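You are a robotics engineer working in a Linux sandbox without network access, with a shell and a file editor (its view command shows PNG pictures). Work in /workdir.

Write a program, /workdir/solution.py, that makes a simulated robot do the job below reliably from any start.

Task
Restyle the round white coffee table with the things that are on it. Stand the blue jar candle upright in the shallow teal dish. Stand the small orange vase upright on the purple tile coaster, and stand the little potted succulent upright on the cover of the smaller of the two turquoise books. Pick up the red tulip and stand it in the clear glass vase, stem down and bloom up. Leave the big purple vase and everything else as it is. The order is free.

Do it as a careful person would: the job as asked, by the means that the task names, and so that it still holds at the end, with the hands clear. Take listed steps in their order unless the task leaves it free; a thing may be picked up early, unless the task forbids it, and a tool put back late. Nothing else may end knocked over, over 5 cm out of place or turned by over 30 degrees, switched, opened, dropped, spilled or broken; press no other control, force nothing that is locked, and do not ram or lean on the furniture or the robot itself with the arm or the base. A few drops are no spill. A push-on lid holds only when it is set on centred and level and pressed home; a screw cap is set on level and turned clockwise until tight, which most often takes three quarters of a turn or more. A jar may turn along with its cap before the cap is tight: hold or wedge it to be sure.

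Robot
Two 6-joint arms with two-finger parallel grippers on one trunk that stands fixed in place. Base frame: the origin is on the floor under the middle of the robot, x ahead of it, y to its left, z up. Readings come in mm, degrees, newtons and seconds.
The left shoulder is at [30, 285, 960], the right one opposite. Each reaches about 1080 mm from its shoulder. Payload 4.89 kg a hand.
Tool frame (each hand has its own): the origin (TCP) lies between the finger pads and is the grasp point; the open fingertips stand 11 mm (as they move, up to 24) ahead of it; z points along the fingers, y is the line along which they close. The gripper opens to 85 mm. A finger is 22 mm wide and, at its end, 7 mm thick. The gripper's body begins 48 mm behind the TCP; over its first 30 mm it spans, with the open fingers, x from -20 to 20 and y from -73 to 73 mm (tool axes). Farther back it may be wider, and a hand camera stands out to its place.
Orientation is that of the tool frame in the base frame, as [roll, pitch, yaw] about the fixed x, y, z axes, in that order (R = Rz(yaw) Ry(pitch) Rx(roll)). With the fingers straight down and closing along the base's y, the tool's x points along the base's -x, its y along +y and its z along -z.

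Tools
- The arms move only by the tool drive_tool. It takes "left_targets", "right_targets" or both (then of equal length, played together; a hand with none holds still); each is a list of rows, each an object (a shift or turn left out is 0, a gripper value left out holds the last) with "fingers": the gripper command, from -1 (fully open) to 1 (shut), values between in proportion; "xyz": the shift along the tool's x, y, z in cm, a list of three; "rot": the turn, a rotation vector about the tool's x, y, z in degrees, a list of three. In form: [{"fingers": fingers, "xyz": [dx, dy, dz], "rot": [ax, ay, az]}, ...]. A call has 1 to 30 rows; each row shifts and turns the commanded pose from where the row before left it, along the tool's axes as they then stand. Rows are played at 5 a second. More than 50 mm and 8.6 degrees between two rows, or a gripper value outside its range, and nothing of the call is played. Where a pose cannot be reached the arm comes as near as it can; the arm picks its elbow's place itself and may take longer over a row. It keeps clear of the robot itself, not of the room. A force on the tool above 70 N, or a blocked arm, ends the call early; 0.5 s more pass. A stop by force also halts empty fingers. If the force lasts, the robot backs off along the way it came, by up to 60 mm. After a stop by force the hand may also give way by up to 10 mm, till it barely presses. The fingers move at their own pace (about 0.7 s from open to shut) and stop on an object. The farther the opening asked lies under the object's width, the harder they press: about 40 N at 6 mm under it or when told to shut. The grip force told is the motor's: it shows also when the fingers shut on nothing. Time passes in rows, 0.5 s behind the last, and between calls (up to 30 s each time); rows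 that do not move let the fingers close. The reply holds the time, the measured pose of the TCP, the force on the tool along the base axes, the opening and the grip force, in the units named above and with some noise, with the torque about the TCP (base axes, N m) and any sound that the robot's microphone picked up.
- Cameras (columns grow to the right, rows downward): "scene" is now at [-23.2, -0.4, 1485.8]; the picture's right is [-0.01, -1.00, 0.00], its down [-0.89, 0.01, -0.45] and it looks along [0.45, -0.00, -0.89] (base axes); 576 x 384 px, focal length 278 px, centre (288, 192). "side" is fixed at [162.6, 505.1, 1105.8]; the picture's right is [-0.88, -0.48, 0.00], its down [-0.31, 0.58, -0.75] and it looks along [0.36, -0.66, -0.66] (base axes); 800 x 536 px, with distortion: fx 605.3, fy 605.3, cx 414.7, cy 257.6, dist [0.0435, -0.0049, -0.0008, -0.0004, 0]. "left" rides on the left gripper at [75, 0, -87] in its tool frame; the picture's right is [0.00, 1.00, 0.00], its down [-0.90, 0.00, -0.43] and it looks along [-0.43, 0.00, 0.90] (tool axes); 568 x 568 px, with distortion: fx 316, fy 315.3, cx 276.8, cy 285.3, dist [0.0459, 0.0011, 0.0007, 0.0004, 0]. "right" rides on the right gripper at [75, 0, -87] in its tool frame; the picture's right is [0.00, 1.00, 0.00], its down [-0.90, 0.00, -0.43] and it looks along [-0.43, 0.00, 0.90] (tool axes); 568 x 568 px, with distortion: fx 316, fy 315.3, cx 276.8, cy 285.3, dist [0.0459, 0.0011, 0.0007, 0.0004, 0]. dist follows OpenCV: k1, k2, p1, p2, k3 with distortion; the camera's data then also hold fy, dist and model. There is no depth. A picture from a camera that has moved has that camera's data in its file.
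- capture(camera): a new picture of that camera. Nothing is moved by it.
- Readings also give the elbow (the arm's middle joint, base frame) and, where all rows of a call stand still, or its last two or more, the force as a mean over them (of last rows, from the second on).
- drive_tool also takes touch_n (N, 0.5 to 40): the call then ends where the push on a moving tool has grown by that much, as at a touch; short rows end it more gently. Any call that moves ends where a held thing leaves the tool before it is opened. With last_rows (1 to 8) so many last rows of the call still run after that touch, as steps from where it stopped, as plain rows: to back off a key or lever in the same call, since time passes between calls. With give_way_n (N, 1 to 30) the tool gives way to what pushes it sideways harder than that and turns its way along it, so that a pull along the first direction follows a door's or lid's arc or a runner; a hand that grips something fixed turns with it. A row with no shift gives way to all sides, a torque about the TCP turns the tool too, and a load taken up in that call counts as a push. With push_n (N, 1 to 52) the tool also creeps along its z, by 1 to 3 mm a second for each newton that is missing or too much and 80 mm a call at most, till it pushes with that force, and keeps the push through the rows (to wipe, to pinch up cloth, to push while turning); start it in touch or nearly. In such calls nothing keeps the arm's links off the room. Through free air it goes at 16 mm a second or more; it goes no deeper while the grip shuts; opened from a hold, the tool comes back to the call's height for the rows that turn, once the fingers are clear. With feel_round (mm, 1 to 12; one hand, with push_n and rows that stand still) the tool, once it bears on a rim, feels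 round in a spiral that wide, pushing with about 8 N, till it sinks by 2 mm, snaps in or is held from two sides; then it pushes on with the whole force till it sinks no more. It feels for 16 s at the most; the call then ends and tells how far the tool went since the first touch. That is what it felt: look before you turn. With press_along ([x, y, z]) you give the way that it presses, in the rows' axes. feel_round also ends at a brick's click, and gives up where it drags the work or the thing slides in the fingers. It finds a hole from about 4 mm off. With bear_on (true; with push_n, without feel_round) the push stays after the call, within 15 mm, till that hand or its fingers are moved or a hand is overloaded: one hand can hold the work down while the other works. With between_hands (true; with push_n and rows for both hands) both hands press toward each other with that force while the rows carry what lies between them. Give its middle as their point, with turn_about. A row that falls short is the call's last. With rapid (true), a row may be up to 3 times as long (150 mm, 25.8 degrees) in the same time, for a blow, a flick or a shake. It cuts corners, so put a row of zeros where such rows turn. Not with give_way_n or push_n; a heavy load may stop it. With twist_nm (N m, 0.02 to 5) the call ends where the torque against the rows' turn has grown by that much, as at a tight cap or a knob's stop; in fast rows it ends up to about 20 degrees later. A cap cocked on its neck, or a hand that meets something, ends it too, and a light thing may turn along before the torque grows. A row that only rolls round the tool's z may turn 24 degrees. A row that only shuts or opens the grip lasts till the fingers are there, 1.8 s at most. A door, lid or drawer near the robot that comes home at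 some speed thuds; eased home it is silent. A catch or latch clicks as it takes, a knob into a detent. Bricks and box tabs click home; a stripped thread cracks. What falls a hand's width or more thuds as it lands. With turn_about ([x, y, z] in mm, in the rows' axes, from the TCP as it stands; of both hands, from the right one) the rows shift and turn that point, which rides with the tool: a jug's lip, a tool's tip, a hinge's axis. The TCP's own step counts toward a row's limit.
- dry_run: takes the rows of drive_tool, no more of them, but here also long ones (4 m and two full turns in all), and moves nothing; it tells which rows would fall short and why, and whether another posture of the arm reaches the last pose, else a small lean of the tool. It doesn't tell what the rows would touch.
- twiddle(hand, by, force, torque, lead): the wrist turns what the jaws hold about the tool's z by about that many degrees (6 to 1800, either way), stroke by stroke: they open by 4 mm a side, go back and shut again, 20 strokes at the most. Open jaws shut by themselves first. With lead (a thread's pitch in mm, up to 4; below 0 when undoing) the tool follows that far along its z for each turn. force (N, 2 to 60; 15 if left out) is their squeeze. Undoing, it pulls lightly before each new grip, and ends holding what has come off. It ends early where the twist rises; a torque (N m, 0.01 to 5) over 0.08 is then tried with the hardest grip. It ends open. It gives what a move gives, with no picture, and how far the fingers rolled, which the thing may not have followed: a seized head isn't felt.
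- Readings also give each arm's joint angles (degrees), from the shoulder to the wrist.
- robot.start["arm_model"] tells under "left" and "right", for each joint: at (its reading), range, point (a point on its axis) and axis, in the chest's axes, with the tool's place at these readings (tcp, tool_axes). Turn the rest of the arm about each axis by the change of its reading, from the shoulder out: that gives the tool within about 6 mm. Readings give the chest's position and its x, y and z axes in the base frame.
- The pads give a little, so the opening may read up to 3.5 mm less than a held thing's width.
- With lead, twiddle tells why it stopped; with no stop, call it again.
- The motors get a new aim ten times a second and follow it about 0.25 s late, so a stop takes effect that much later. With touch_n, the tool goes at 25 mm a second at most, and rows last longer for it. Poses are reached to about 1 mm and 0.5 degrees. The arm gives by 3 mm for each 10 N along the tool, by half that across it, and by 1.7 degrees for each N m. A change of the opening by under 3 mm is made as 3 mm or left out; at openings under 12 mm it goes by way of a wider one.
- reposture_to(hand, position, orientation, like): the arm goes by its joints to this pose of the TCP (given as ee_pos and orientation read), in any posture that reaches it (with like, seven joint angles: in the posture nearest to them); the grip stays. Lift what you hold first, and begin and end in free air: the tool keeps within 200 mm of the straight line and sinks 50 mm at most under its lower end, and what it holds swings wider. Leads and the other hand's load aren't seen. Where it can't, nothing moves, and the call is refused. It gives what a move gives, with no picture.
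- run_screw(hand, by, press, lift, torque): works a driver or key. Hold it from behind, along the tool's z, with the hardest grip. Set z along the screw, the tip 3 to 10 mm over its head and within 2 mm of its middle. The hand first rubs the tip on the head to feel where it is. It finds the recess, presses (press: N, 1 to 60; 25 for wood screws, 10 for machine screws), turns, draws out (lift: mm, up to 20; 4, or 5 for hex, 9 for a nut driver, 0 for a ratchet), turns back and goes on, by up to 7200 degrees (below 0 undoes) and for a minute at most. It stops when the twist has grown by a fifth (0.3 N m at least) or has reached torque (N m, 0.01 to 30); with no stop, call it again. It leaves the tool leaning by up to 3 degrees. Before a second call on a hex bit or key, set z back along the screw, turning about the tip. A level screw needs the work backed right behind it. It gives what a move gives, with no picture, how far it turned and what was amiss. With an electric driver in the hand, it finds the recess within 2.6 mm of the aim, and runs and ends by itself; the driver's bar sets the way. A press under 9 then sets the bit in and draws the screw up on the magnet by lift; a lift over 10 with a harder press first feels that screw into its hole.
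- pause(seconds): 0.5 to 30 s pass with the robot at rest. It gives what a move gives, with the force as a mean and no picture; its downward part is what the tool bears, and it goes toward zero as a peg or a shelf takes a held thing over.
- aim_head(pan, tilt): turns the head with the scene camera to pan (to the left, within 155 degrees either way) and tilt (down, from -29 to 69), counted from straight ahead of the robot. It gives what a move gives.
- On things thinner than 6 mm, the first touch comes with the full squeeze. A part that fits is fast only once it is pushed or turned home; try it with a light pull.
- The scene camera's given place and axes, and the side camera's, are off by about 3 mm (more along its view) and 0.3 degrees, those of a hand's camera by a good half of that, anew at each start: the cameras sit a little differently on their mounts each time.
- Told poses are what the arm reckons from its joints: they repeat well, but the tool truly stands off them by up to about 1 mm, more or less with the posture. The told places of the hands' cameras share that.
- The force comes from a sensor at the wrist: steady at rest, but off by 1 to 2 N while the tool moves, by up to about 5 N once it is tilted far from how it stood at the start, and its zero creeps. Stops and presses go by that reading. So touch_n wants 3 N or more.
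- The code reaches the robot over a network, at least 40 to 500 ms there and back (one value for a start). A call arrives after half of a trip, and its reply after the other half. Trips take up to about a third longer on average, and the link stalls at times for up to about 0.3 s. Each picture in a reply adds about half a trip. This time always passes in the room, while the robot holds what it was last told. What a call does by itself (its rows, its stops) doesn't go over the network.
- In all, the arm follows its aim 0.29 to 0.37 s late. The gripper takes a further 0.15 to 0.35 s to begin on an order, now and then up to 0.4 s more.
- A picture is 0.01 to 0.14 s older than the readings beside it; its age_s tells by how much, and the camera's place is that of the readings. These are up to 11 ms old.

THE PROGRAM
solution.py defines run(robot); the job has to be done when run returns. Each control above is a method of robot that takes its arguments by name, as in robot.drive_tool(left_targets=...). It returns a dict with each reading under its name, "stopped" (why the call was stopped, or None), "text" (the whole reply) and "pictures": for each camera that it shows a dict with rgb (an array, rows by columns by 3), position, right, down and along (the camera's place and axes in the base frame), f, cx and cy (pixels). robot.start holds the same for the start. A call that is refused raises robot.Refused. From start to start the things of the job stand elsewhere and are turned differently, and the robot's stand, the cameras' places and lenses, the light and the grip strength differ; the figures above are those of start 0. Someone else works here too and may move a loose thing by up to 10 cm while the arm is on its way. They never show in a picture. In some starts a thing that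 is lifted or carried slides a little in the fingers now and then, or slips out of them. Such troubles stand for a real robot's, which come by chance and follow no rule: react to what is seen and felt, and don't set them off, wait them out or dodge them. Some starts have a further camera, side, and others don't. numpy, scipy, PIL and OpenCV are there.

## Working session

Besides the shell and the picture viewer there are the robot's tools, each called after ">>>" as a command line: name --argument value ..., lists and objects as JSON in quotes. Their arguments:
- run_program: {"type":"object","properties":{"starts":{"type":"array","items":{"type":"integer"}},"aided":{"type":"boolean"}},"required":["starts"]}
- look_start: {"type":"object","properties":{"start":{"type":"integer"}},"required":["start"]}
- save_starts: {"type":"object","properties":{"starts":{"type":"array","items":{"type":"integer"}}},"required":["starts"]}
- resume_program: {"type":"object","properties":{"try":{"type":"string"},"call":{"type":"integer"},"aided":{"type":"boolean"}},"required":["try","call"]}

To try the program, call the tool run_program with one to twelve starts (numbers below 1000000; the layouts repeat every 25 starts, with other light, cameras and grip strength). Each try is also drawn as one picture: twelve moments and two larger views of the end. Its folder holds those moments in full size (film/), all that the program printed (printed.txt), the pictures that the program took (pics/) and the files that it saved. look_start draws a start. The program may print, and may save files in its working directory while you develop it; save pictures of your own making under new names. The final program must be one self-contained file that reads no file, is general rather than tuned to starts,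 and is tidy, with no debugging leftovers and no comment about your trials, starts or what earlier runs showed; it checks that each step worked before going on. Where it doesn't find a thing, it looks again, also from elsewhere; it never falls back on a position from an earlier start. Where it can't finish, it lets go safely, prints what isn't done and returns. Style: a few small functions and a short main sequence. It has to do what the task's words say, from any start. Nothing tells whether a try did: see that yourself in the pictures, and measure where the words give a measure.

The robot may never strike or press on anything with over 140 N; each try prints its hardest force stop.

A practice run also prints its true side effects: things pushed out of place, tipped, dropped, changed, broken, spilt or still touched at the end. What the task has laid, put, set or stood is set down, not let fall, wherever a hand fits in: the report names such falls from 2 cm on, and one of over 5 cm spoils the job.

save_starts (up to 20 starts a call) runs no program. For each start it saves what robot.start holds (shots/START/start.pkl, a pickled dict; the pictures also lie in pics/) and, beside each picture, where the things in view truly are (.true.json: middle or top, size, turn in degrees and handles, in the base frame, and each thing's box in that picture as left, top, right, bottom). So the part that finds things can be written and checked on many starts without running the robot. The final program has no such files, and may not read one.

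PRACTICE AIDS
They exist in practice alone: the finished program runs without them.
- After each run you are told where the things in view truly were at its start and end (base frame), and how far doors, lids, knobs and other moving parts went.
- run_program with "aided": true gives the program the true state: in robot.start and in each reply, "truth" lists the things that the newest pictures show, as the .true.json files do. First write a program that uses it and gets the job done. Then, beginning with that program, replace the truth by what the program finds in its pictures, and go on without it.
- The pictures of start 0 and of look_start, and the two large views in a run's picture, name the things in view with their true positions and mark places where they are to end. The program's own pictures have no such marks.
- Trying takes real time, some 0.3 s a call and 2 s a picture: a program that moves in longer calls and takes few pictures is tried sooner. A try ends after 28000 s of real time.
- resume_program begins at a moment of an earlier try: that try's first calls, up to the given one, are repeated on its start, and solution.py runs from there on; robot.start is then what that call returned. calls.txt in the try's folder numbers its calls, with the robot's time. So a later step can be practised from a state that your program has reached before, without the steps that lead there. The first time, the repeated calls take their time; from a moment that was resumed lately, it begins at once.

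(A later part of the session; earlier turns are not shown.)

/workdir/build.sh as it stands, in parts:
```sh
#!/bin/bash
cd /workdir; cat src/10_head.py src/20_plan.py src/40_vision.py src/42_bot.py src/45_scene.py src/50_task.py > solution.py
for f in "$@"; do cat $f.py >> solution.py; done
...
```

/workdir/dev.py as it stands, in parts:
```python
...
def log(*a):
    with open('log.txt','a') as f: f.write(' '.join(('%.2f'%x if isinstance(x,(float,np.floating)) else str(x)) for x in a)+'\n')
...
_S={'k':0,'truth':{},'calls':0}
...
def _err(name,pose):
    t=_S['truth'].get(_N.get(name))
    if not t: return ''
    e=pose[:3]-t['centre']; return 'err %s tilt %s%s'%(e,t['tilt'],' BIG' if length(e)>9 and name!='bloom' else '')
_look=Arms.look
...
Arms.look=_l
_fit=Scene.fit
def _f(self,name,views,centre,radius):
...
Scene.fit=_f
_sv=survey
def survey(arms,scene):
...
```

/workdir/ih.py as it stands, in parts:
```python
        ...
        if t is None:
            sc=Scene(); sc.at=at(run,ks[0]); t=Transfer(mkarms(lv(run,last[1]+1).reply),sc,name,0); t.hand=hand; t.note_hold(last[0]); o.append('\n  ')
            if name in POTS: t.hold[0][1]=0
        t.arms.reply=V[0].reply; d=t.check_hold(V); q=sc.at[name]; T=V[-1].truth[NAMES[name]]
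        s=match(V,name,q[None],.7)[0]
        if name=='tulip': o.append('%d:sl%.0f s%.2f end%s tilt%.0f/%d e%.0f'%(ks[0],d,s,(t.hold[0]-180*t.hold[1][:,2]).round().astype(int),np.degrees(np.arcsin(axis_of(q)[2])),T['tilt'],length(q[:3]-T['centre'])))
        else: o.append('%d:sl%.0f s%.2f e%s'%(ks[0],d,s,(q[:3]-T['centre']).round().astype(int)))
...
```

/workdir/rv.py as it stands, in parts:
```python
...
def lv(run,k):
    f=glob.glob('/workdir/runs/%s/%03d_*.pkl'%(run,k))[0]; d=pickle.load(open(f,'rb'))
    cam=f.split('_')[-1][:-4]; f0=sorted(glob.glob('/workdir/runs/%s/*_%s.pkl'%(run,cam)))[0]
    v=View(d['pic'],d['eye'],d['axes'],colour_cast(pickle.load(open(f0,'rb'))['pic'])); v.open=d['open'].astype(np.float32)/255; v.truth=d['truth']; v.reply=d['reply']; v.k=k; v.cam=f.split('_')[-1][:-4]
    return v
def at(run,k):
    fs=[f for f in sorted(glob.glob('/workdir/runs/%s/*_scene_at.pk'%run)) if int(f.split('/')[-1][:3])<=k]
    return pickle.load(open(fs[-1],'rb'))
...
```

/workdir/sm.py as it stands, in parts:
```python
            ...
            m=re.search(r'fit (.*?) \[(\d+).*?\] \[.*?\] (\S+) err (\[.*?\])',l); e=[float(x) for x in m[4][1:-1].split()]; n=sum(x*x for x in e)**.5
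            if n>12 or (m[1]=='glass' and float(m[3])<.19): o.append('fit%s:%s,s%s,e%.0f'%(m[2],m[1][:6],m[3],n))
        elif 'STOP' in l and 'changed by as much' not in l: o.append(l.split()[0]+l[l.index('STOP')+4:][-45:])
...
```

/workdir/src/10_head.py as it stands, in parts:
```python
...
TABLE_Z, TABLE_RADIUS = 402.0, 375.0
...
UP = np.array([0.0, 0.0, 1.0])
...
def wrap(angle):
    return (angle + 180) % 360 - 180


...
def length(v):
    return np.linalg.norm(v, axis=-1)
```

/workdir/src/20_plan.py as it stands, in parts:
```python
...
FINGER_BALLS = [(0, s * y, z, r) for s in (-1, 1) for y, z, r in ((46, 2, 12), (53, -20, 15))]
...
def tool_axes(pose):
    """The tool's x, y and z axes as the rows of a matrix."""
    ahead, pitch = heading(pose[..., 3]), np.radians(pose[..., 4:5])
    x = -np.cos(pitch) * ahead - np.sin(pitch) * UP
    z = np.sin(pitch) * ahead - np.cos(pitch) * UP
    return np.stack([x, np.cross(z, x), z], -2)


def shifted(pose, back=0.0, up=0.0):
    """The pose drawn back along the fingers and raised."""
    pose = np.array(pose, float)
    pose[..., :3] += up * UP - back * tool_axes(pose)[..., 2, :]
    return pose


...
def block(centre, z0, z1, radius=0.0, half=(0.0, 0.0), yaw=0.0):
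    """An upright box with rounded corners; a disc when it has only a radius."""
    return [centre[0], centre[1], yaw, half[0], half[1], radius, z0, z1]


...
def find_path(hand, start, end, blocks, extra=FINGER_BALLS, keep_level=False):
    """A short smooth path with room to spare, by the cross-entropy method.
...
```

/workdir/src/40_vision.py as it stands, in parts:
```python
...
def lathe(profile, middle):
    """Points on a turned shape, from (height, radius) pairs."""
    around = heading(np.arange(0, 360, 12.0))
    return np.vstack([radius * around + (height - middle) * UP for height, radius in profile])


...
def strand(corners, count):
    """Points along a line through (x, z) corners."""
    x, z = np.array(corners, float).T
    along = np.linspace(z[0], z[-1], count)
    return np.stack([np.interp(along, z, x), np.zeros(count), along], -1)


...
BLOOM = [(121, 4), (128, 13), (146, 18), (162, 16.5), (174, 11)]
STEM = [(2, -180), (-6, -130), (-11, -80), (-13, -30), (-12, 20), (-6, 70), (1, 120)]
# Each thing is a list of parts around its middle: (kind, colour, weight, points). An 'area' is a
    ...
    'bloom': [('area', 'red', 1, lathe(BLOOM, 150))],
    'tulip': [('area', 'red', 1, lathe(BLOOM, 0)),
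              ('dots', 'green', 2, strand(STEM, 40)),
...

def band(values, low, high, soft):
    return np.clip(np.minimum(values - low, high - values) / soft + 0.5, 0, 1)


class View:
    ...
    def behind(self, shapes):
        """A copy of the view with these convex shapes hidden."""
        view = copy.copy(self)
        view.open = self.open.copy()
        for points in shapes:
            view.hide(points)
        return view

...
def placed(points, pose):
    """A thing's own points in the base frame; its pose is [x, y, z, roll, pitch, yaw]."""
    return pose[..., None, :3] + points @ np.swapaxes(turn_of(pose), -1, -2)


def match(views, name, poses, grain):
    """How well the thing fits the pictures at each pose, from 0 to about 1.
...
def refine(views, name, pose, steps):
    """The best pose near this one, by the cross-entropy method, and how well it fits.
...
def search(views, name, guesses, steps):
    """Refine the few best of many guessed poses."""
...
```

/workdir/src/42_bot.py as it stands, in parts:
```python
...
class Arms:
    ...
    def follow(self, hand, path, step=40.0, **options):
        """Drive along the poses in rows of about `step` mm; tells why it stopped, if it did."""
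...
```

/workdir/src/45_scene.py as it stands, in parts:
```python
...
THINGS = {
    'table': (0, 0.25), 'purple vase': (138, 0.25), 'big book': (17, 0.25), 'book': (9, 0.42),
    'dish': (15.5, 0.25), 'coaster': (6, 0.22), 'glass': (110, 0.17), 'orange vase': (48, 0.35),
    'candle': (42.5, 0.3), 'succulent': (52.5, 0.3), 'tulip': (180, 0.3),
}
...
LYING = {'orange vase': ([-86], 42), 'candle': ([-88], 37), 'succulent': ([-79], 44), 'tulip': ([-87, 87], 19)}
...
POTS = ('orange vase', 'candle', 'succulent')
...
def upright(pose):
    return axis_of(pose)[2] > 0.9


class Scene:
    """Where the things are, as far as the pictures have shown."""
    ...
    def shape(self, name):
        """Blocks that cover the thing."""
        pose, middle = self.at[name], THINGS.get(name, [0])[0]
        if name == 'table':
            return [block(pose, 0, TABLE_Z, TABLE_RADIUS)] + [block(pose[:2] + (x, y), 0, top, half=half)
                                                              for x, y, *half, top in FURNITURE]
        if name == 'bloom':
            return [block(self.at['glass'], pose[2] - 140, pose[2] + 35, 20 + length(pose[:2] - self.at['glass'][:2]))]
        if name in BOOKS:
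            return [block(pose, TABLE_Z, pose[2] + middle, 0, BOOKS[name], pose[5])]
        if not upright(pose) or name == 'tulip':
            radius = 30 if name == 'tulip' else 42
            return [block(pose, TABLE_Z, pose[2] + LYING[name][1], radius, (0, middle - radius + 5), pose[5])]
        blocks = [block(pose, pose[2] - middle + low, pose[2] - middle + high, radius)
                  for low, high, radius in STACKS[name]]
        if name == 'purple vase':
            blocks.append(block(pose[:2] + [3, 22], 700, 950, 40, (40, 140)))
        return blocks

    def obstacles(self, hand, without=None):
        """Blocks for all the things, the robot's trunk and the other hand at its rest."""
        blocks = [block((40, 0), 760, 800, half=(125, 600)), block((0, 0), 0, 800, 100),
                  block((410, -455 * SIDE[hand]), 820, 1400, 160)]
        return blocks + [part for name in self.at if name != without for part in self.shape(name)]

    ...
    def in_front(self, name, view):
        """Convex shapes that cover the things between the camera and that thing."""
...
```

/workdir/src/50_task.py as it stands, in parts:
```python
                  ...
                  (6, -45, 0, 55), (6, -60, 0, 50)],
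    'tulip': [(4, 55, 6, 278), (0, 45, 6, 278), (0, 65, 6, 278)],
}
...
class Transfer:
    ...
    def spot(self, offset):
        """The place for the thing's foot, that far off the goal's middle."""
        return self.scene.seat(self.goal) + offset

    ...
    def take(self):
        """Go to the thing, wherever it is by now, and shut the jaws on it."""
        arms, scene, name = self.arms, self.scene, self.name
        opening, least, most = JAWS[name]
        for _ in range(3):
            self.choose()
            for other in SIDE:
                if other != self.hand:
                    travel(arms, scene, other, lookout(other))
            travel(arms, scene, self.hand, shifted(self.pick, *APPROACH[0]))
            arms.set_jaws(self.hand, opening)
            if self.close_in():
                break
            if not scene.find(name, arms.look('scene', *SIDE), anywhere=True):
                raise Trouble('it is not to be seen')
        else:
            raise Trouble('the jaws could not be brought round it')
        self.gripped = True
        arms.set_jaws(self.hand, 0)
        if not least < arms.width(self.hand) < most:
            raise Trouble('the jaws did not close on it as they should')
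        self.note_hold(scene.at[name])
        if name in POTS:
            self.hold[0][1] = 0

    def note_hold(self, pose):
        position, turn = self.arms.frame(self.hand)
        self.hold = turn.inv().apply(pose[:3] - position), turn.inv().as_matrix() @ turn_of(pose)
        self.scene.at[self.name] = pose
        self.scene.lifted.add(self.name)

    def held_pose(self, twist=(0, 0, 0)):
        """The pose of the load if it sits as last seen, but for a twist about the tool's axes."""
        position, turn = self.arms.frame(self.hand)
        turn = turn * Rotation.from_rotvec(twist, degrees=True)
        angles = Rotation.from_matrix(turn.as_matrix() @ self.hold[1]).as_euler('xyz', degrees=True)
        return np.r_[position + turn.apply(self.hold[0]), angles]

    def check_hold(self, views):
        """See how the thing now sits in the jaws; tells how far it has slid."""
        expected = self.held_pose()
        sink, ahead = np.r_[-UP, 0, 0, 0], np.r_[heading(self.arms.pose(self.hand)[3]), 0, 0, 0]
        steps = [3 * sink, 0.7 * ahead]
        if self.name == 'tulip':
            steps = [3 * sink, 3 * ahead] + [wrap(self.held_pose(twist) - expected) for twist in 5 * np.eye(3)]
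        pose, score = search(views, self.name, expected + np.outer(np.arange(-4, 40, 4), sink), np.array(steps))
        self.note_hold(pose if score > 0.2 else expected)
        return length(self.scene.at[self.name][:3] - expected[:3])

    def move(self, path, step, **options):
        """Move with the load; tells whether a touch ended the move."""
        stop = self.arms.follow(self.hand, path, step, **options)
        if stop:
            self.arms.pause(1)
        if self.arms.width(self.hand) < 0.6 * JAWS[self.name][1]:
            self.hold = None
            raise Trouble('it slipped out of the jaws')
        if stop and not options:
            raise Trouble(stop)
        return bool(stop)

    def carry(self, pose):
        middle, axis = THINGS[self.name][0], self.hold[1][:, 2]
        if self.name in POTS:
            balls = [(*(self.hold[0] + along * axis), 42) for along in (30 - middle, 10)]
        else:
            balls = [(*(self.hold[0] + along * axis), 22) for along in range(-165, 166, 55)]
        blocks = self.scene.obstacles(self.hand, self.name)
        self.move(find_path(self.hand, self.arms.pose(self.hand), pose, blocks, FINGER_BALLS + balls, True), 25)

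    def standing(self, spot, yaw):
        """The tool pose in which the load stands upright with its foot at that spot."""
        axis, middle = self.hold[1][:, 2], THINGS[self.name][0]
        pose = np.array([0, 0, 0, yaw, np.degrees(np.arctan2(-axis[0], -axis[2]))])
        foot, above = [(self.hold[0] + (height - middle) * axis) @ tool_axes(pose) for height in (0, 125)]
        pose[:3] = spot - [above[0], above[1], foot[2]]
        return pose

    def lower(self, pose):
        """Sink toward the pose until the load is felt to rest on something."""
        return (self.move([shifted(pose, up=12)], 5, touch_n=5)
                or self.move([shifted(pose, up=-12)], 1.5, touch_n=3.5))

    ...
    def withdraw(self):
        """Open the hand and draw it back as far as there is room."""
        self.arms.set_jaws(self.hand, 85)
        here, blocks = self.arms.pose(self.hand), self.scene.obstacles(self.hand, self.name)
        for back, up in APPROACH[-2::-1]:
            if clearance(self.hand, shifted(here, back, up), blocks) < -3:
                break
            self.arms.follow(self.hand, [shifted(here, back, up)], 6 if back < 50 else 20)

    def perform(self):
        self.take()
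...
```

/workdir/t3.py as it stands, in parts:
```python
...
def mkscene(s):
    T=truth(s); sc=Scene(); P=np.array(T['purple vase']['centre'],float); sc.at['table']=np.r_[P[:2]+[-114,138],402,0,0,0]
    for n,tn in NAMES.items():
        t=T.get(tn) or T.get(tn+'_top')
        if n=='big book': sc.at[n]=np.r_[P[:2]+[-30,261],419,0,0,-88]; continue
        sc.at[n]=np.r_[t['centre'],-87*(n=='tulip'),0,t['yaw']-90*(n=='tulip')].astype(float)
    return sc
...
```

```bash
cd /workdir && python3 - <<'E'
p='src/40_vision.py'; s=open(p).read()
s=s.replace("STEM = [(2, -180), (-6, -130), (-11, -80), (-13, -30), (-12, 20), (-6, 70), (1, 120)]","""# The tulip's axis runs along the top of its stem; the rest of the stem curves away from it.
STEM = [(43, -177), (28, -128), (16, -80), (7, -30), (1, 19), (0, 70), (0, 120)]
LEAVES = [(-4, -2), (-18, 47), (-26, 96)], [(12, 26), (25, 53), (33, 79)]""")
old=s[s.index("    'tulip': [("):s.index("}\n\n\ndef band")]
new="""    'tulip': [('area', 'red', 1, lathe(BLOOM, 0) @ [[1, 0, 0], [0, 1, 0], [-0.14, 0, 1]] + [16, 0, 0]),
              ('dots', 'green', 2, strand(STEM, 40)),
              ('dots', 'green', 0.4, np.vstack([strand(leaf, 8) for leaf in LEAVES]))],
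"""
s=s.replace(old,new)
open(p,'w').write(s)
p='src/45_scene.py'; s=open(p).read()
s=s.replace("""            radius = 30 if name == 'tulip' else 42
            return [block(pose, TABLE_Z, pose[2] + LYING[name][1], radius, (0, middle - radius + 5), pose[5])]""","""            return [block(pose, TABLE_Z, pose[2] + LYING[name][1], 42, (0, middle - 35), pose[5])]""")
s=s.replace("'tulip': (180, 0.3)","'tulip': (178, 0.3)")
open(p,'w').write(s)
p='src/50_task.py'; s=open(p).read()
s=s.replace("[(4, 55, 6, 278), (0, 45, 6, 278), (0, 65, 6, 278)]","[(4, 55, 6, 276), (0, 45, 6, 276), (0, 65, 6, 276)]")
s=s.replace("""        if name in POTS:
            self.hold[0][1] = 0
""","""        self.hold[0][1] = 0
""")
old=s[s.index("        steps = [3 * sink, 0.7 * ahead]"):s.index("    def move(self")]
new='''        steps = [3 * sink, 0.7 * ahead]
        if self.name == 'tulip':
            twists = [0, 4, 0], 4 * self.hold[1][:, 2]
            steps = [3 * sink, 3 * ahead] + [wrap(self.held_pose(twist) - expected) for twist in twists]
        guesses = expected + np.outer(np.arange(-4, 40, 4), sink)
        pose, score = search(views, self.name, guesses, np.array(steps))
        unmoved = match(views, self.name, expected[None], 0.7)[0]
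        self.note_hold(pose if score > max(unmoved + 0.04, 0.25) else expected)
        return length(self.scene.at[self.name][:3] - expected[:3])

'''
s=s.replace(old,new)
old=s[s.index("    def carry(self"):s.index("    def lower(self")]
new='''    def carry(self, pose):
        """Bring the load to the pose, low over the table and round all that is in the way."""
        middle, turn = self.hold
        spots, radius = np.outer([30 - THINGS[self.name][0], 10], UP), 42
        if self.name == 'tulip':
            spots, radius = np.vstack([strand(STEM, 7), 155 * UP]), 22
        balls = FINGER_BALLS + [(*(middle + turn @ spot), radius) for spot in spots]
        blocks = self.scene.obstacles(self.hand, self.name)
        self.move(find_path(self.hand, self.arms.pose(self.hand), pose, blocks, balls, True), 25)

    def standing(self, spot, yaw):
        """The tool pose in which the load stands upright on that spot."""
        middle, turn = self.hold
        pose = np.array([0, 0, 0, yaw, np.degrees(np.arctan2(-turn[0, 2], -turn[2, 2]))])
        foot = [STEM[0][0] / 2 * (self.name == 'tulip'), 0, -THINGS[self.name][0]]
        pose[:3] = spot - (middle + turn @ foot) @ tool_axes(pose)
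        return pose

'''
s=s.replace(old,new)
s=s.replace("""                break
            self.arms.follow(self.hand, [shifted(here, back, up)], 6 if back < 50 else 20)
""","""                break
            if self.arms.follow(self.hand, [shifted(here, back, up)], 6 if back < 50 else 20):
                break
""")
open(p,'w').write(s)
# logging
p='dev.py'; s=open(p).read()
old=s[s.index("_fit=Scene.fit"):s.index("_sv=survey")]
new='''_fit=Scene.find
def _f(self,name,views,anywhere=False):
    ok=_fit(self,name,views,anywhere)
    if name not in self.at: log('    fit',name,[v.k for v in views],'[0 0 0 0 0 0] 0.00 err [0 0 0] NOTFOUND'); return ok
    p=self.at[name]; s=match([v.behind(self.in_front(name,v)) for v in views],name,p[None],.7)[0]; e=_err(name,p)
    if not ok or not _S.get('survey') or 'BIG' in e or s<THINGS[name][1]+.04 or (name in POTS and not upright(p)): log('    fit',name,[v.k for v in views],p,s,e,'' if ok else 'NOTFOUND','LYING'*(name in POTS and not upright(p)))
    return ok
Scene.find=_f
'''
s=s.replace(old,new)
s=s.replace("e=pose[:3]-t['centre'];","e=(placed(np.array([[11.,0,0]]),pose)[0] if name=='tulip' else pose[:3])-t['centre'];")
open(p,'w').write(s)
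p='sm.py'; s=open(p).read()
s=s.replace("if n>12 or (m[1]=='glass' and float(m[3])<.19): o.append('fit%s:%s,s%s,e%.0f'%(m[2],m[1][:6],m[3],n))","if n>12 or (m[1]=='glass' and float(m[3])<.19) or 'NOTF' in l or 'LYING' in l: o.append('fit%s:%s,s%s,e%.0f%s'%(m[2],m[1][:6],m[3],n,'NOT'*('NOTF' in l)+'LYING'*('LYING' in l)))")
open(p,'w').write(s)
p='t3.py'; s=open(p).read()
s=s.replace("t['yaw']-90*(n=='tulip')]","t['yaw']-82*(n=='tulip')]")
open(p,'w').write(s)
p='ih.py'; s=open(p).read()
s=s.replace("t.note_hold(last[0]);","t.note_hold(last[0] if name in POTS or run>'012' else refine([lv(run,last[1])],name,last[0]+[-11,0,0,0,0,8],np.diag([3,3,0,0,0,3.]))[0]); o.append(str(sc.at[name]));").replace("if name in POTS: t.hold[0][1]=0","t.hold[0][1]=0").replace("t.hold[0]-180*t.hold[1][:,2]","t.hold[0]+t.hold[1]@[43,0,-177]").replace("length(q[:3]-T['centre'])","length(placed(np.array([[11.,0,0]]),q)[0]-T['centre'])")
open(p,'w').write(s)
E
python3 ih.py tulip '011_start[157]' ; ./build.sh;  (python3 t3.py 0 > /tmp/a0 & python3 t3.py 1 > /tmp/a1; wait); cat /tmp/a0 /tmp/a1 | sort -n
```

```text
011_start1 [530.7 -62.6 421.  -87.    0.  172.4] 
   81:sl12 s0.37 end[171 -40 219] tilt16/8 e6 84:sl16 s0.51 end[205 -48 205] tilt62/59 e15 87:sl14 s0.43 end[195 -49 197] tilt88/88 e5
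011_start5 [470.2   4.3 421.  -87.    0.  172.5] 
   62:sl18 s0.41 end[221 -37 140] tilt-13/8 e22 65:sl10 s0.51 end[208 -38 177] tilt59/59 e15 68:sl0 s0.39 end[208 -38 177] tilt88/88 e15 71:sl11 s0.49 end[220 -44 177] tilt33/35 e12 74:sl31 s0.46 end[190 -37 198] tilt0/12 e39
011_start7 [478.  -12.4 421.  -87.    0.  172.7] 
   90:sl22 s0.45 end[232 -54 183] tilt17/7 e23 93:sl17 s0.32 end[226 -44 200] tilt76/60 e28 96:sl0 s0.31 end[226 -44 200] tilt73/88 e27 99:sl13 s0.41 end[237 -47 158] tilt38/34 e13 102:sl12 s0.44 end[239 -32 136] tilt0/7 e9 [461.5 -11.1 421.  -87.    0.  180.9] 
   110:sl30 s0.40 end[254 -20 108] tilt-8/7 e30 113:sl42 s0.46 end[218 -32 173] tilt65/59 e11 116:sl0 s0.42 end[218 -32 173] tilt32/26 e11 119:sl25 s0.48 end[169 -30 225] tilt21/8 e36 [443.9 -10.7 421.  -87.    0.  189.1] 
   127:sl19 s0.41 end[219 -28 135] tilt15/7 e17 130:sl7 s0.50 end[228 -36 125] tilt66/61 e15 133:sl10 s0.50 end[234 -38 132] tilt88/89 e11
0 l p45 y-30>-60 c31/33 z553 2s | l p30 y-60>-60 c42/17 z543 1s | r p45 y90>-10 c32/26 z718 2s | r p65 y-82>-80 c16/35 z945 3s
1 l p45 y-30>-60 c31/33 z551 1s | r p30 y-60>-60 c35/17 z544 1s | r p45 y90>10 c32/18 z718 o32 2s | r p65 y-82>-80 c16/32 z945 2s
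2 l p45 y-10>20 c30/33 z553 1s | l p30 y-130>-130 c28/17 z542 1s | r p45 y120>10 c34/18 z720 o32 2s | r p55 y-82>-80 c15/55 z945 3s
3 l p45 y-10>20 c30/33 z553 2s | l p15 y-140>-140 c34/16 z543 1s | r p45 y80>0 c36/28 z717 o30 1s | r p65 y-82>-80 c10/47 z945 3s
4 l p45 y-10>20 c30/33 z552 1s | l p30 y-50>-50 c39/17 z542 1s | r p45 y90>10 c32/14 z719 o32 2s | r p65 y-82>-80 c16/38 z945 3s
5 l p35 y-100>-100 c33/33 z552 1s | l p30 y-60>-60 c38/17 z543 1s | r p45 y90>10 c32/22 z719 o30 2s | r p65 y-82>-80 c16/43 z945 3s
6 l p45 y-10>10 c30/33 z553 2s | l p15 y10>10 c25/16 z543 1s | r p45 y90>-10 c32/36 z714 o15 2s | r p65 y-82>-80 c16/47 z945 3s
7 l p45 y-10>20 c30/33 z553 1s | l p15 y-30>-30 c31/16 z544 1s | r p45 y60>-0 c36/13 z724 o30 1s | r p65 y-82>-80 c4/45 z945 3s
8 l p45 y-30>-60 c31/31 z553 1s | r p30 y-100>-110 c30/17 z544 1s | r p45 y90>-0 c32/24 z719 o15 2s | r p65 y98>100 c16/47 z945 2s
9 l p45 y-10>20 c30/33 z553 1s | l p30 y-50>-50 c42/17 z542 1s | r p45 y120>20 c21/5 z727 o32 2s | r p55 y-82>-80 c16/55 z945 2s
10 l p45 y-10>20 c30/33 z553 1s | l p30 y-40>-40 c42/17 z542 1s | r p45 y120>-10 c33/33 z722 o15 2s | r p65 y-82>-80 c16/40 z945 2s
11 l p35 y-100>-100 c33/33 z552 1s | l p30 y-60>-60 c34/17 z543 1s | r p45 y100>10 c35/8 z716 o32 1s | r p65 y-82>-80 c16/47 z945 2s
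12 l p45 y-30>-70 c31/33 z553 1s | l p30 y-60>-60 c35/17 z542 1s | r p45 y70>-10 c36/30 z710 o15 2s | r p65 y-82>-80 c5/47 z945 2s
13 l p35 y-120>-120 c33/33 z552 1s | l p30 y-130>-130 c35/17 z543 1s | r p45 y80>-0 c36/30 z710 o30 1s | r p65 y-81>-80 c16/47 z945 3s
14 l p45 y-30>-60 c31/30 z552 1s | l p30 y-60>-60 c35/17 z544 1s | r p35 y70>0 c43/12 z725 o30 2s | r p65 y-82>-80 c4/47 z945 2s
15 l p45 y-10>20 c30/33 z551 2s | l p30 y-70>-70 c35/17 z544 1s | r p45 y110>0 c35/24 z720 o15 2s | r p65 y-82>-80 c16/46 z945 2s
16 l p45 y-30>-60 c31/33 z552 1s | l p30 y-60>-60 c42/17 z542 1s | RELAY | r p-45 y-70>110 c41/29 z635 o112 1s | l p35 y-40>-40 c31/43 z571 1s | r p65 y-82>-80 c16/36 z945 3s
17 l p45 y-10>20 c30/33 z553 1s | r p30 y-110>-130 c30/17 z541 1s | r p45 y90>-10 c32/26 z714 2s | r p65 y-82>-80 c16/31 z945 2s
18 l p45 y-30>-70 c31/30 z551 1s | l p30 y-130>-130 c34/17 z544 1s | r p45 y80>10 c35/25 z714 o30 2s | r p65 y-82>-80 c13/42 z945 3s
19 l p45 y-10>20 c30/29 z552 2s | l p30 y-40>-40 c37/17 z543 1s | r p45 y90>-10 c32/30 z718 o15 2s | r p65 y-82>-80 c16/44 z945 3s
20 l p45 y-10>10 c30/33 z552 1s | r p30 y-60>-60 c30/17 z543 1s | r p45 y70>-20 c39/39 z709 2s | r p65 y-82>-90 c2/42 z945 3s
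21 l p45 y-10>30 c30/33 z552 1s | l p15 y-180>-180 c32/16 z542 1s | r p45 y90>10 c32/25 z719 o30 2s | r p65 y-82>-80 c16/41 z945 3s
22 l p45 y-10>-0 c30/33 z552 1s | r p30 y-10>-10 c25/17 z545 1s | l p35 y-50>-50 c31/43 z571 1s | r p65 y-82>-80 c15/31 z945 3s
23 l p45 y-10>20 c30/33 z551 2s | r p30 y10>10 c25/17 z544 1s | r p45 y90>-10 c32/31 z719 o15 1s | r p65 y-82>-80 c16/33 z945 3s
24 l p45 y-10>30 c30/33 z551 1s | l p30 y30>30 c24/17 z543 1s | r p35 y70>-0 c43/4 z726 o30 2s | r p65 y-82>-80 c3/47 z945 3s
```

```bash
cd /workdir && wc -l src/*.py dev.py && cat build.sh && ls
```

```text
   36 src/10_head.py
  128 src/20_plan.py
  263 src/40_vision.py
   88 src/42_bot.py
  150 src/45_scene.py
  323 src/50_task.py
   70 dev.py
 1058 total
#!/bin/bash
cd /workdir; cat src/10_head.py src/20_plan.py src/40_vision.py src/42_bot.py src/45_scene.py src/50_task.py > solution.py
for f in "$@"; do cat $f.py >> solution.py; done
python3 -m py_compile solution.py
__pycache__
a.py
build.sh
cam.py
carve.py
crops.py
cstat.py
dev.py
e1.py
e2.py
e3.py
e4.py
e5.py
fing.py
hm.py
ih.py
lib0.py
logf.py
mont.py
old_bot.py
pics
pp.sh
prof.py
rg.py
runs
rv.py
shots
sm.py
solution.py
src
start0
sv.py
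t1.py
t2.py
t3.py
t4.py
t5.py
tab.py
tu.py
v
vt.py
vt2.py
vt3.py
vt4.py
vt5.py
vt6.py
vt7.py
vt8.py
vt9.py
wb.py
```

```bash
cd /workdir && cat src/10_head.py src/20_plan.py
```

```text
"""Restyle the coffee table: vase on coaster, candle in dish, succulent on book, tulip in glass.

Lengths are in mm and angles in degrees. A tool pose is [x, y, z, yaw, pitch]: the jaws always
close level, yaw is the heading (the hand camera trails behind it) and pitch swings the fingers
from straight down toward that heading.
"""
import copy

import cv2
import numpy as np
from scipy.spatial.transform import Rotation

TABLE_Z, TABLE_RADIUS = 402.0, 375.0
SIDE = {'left': 1, 'right': -1}
UP = np.array([0.0, 0.0, 1.0])
# A hand camera in its tool's frame: its place, and the picture's right, down and view direction.
CAMERA_PLACE = np.array([75.0, 0.0, -87.0])
CAMERA_AXES = np.array([[0.0, 1.0, 0.0], [-0.9028, 0.0, -0.43], [-0.43, 0.0, 0.9028]])


class Trouble(Exception):
    """A step did not work out."""


def wrap(angle):
    return (angle + 180) % 360 - 180


def heading(yaw):
    return np.stack([np.cos(np.radians(yaw)), np.sin(np.radians(yaw)), np.zeros_like(yaw)], -1)


def length(v):
    return np.linalg.norm(v, axis=-1)


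# ---------------------------------------------------------------- keeping clear of things

# Upright things as stacks of discs: (from height, to height, radius).
STACKS = {
    'orange vase': [(0, 66, 43), (66, 96, 32)],
    'candle': [(0, 85, 38)],
    'succulent': [(0, 80, 43), (80, 105, 28)],
    'dish': [(0, 31, 72)],
    'coaster': [(0, 12, 54)],
    'glass': [(0, 150, 47), (150, 220, 55)],
    'purple vase': [(0, 100, 62), (100, 232, 85), (232, 300, 30)],
}
# Balls that cover the gripper and its camera, in the tool frame: (x, y, z, radius).
FINGER_BALLS = [(0, s * y, z, r) for s in (-1, 1) for y, z, r in ((46, 2, 12), (53, -20, 15))]
HAND_BALLS = [(0, -54, -52, 24), (0, 54, -52, 24), (0, -35, -82, 30), (0, 35, -82, 30),
              (0, 0, -115, 46), (0, 0, -160, 46), (0, 0, -205, 46), (0, 0, -262, 52),
              (78, 0, -95, 32), (50, 0, -120, 28)]


def tool_axes(pose):
    """The tool's x, y and z axes as the rows of a matrix."""
    ahead, pitch = heading(pose[..., 3]), np.radians(pose[..., 4:5])
    x = -np.cos(pitch) * ahead - np.sin(pitch) * UP
    z = np.sin(pitch) * ahead - np.cos(pitch) * UP
    return np.stack([x, np.cross(z, x), z], -2)


def shifted(pose, back=0.0, up=0.0):
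    """The pose drawn back along the fingers and raised."""
    pose = np.array(pose, float)
    pose[..., :3] += up * UP - back * tool_axes(pose)[..., 2, :]
    return pose


def arm_balls(hand, pose):
    """Centres of balls along wrist and forearm, and the margin to the joints' limits."""
    x, y, z = np.moveaxis(tool_axes(pose), -2, 0)
    base, offset = np.array([60.0, 420.0 * SIDE[hand], 960.0]), -134.0 * SIDE[hand]
    wrist = pose[..., :3] - 242 * z - base
    radius = np.maximum(length(wrist[..., :2]), 140)
    pan = np.degrees(np.arctan2(wrist[..., 1], wrist[..., 0]) - np.arcsin(offset / radius))
    out, across = heading(pan), heading(pan + 90)
    link = np.cross(z, across)
    bend = length(link)
    link /= bend[..., None] + 1e-9
    knuckle = wrist - 100 * link
    cuff = knuckle - offset * across
    span = length(cuff)
    rise = (np.arctan2(cuff[..., 2], (cuff * out).sum(-1))
            + np.arccos(np.clip((425 ** 2 + span ** 2 - 392 ** 2) / (850 * span), -1, 1)))
    elbow = 425 * (np.cos(rise)[..., None] * out + np.sin(rise)[..., None] * UP)
    roll = np.degrees(np.arctan2((y * link).sum(-1), -(x * link).sum(-1)))
    margin = np.min([810 - span, radius - 190, 3 * (172 - abs(roll)), 200 * (bend - 0.3)], 0)
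    points = [wrist, knuckle, knuckle - 20 * link, (knuckle + cuff) / 2]
    points += [cuff + t * (elbow - cuff) for t in (0, 0.2, 0.4, 0.6)]
    return np.stack(points, -2) + base, margin


def block(centre, z0, z1, radius=0.0, half=(0.0, 0.0), yaw=0.0):
    """An upright box with rounded corners; a disc when it has only a radius."""
    return [centre[0], centre[1], yaw, half[0], half[1], radius, z0, z1]


def distance(points, blocks):
    """How far each point is from the nearest block; below zero inside one."""
    px, py, pz = np.moveaxis(points.astype(np.float32), -1, 0)
    nearest = np.full(px.shape, 1e4, np.float32)
    for cx, cy, yaw, hx, hy, radius, z0, z1 in np.array(blocks, np.float32):
        c, s, dx, dy = np.cos(np.radians(yaw)), np.sin(np.radians(yaw)), px - cx, py - cy
        u, v = abs(c * dx + s * dy) - hx, abs(c * dy - s * dx) - hy
        flat = np.sqrt(np.maximum(u, 0) ** 2 + np.maximum(v, 0) ** 2) - radius
        flat += np.minimum(np.maximum(u, v), 0)
        tall = np.maximum(z0 - pz, pz - z1)
        outside = np.sqrt(np.maximum(flat, 0) ** 2 + np.maximum(tall, 0) ** 2)
        nearest = np.minimum(nearest, outside + np.minimum(np.maximum(flat, tall), 0))
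    return nearest


def clearance(hand, pose, blocks, extra=FINGER_BALLS):
    """The least gap between the blocks and the arm, with `extra` balls riding on the tool."""
    balls = np.array(HAND_BALLS + list(extra), float)
    arm, margin = arm_balls(hand, pose)
    points = np.concatenate([pose[..., None, :3] + balls[:, :3] @ tool_axes(pose), arm], -2)
    radii = np.concatenate([balls[:, 3], np.full(arm.shape[-2], 56)])
    return np.minimum((distance(points, blocks) - radii).min(-1), margin)


def unwound(hand, pose):
    """The same pose with its yaw on the turn that the wrist's last joint can reach."""
    pose = np.array(pose, float)
    facing = np.degrees(np.arctan2(pose[..., 1] - 420 * SIDE[hand], pose[..., 0] - 60))
    facing = facing + 12 * SIDE[hand]
    pose[..., 3] = facing + wrap(pose[..., 3] - facing)
    return pose


def find_path(hand, start, end, blocks, extra=FINGER_BALLS, keep_level=False):
    """A short smooth path with room to spare, by the cross-entropy method.

    With keep_level the pitch goes straight from start to end and the path stays low.
    """
    t = np.linspace(0, 1, 41)[:, None]
    line, waves = start + (end - start) * t, np.sin(np.pi * t * np.arange(1, 6))
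    at_ends = clearance(hand, line[[0, -1]], blocks, extra)
    wanted = np.minimum(35, np.minimum(at_ends[0] + 250 * t, at_ends[1] + 250 * (1 - t)))[:, 0]
    if (clearance(hand, line, blocks, extra) >= wanted - 2).all():
        return line
    rng = np.random.default_rng(0)
    for width in (1.0, 1.6, 0.5, 2.2):
        spread = width * np.array([90, 90, 90, 35, 0 if keep_level else 15]) / np.arange(1, 6)[:, None]
        elite = np.zeros((2, 5, 5))
        elite[1, 0, 2] = 200
        for _ in range(30):
            fresh = elite.mean(0) + spread * rng.normal(size=(110, 5, 5))
            weights = np.concatenate([elite, fresh])
            paths = line + waves @ weights
            gaps = clearance(hand, paths, blocks, extra)
            cost = (length(np.diff(paths, axis=1) * [1, 1, 1, 1.5, 2]).sum(1)
                    + 0.3 * (np.maximum(wanted - gaps, 0) ** 2).sum(1)
                    + 1.5 * keep_level * paths[..., 2].mean(1))
            order = np.argsort(cost)[:14]
            elite = weights[order]
            spread = 0.6 * spread + 0.4 * elite.std(0)
        if (gaps[order[0]] >= np.minimum(wanted - 4, 10)).all():
            return paths[order[0]]
    raise Trouble('no free way for the %s hand' % hand)
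```

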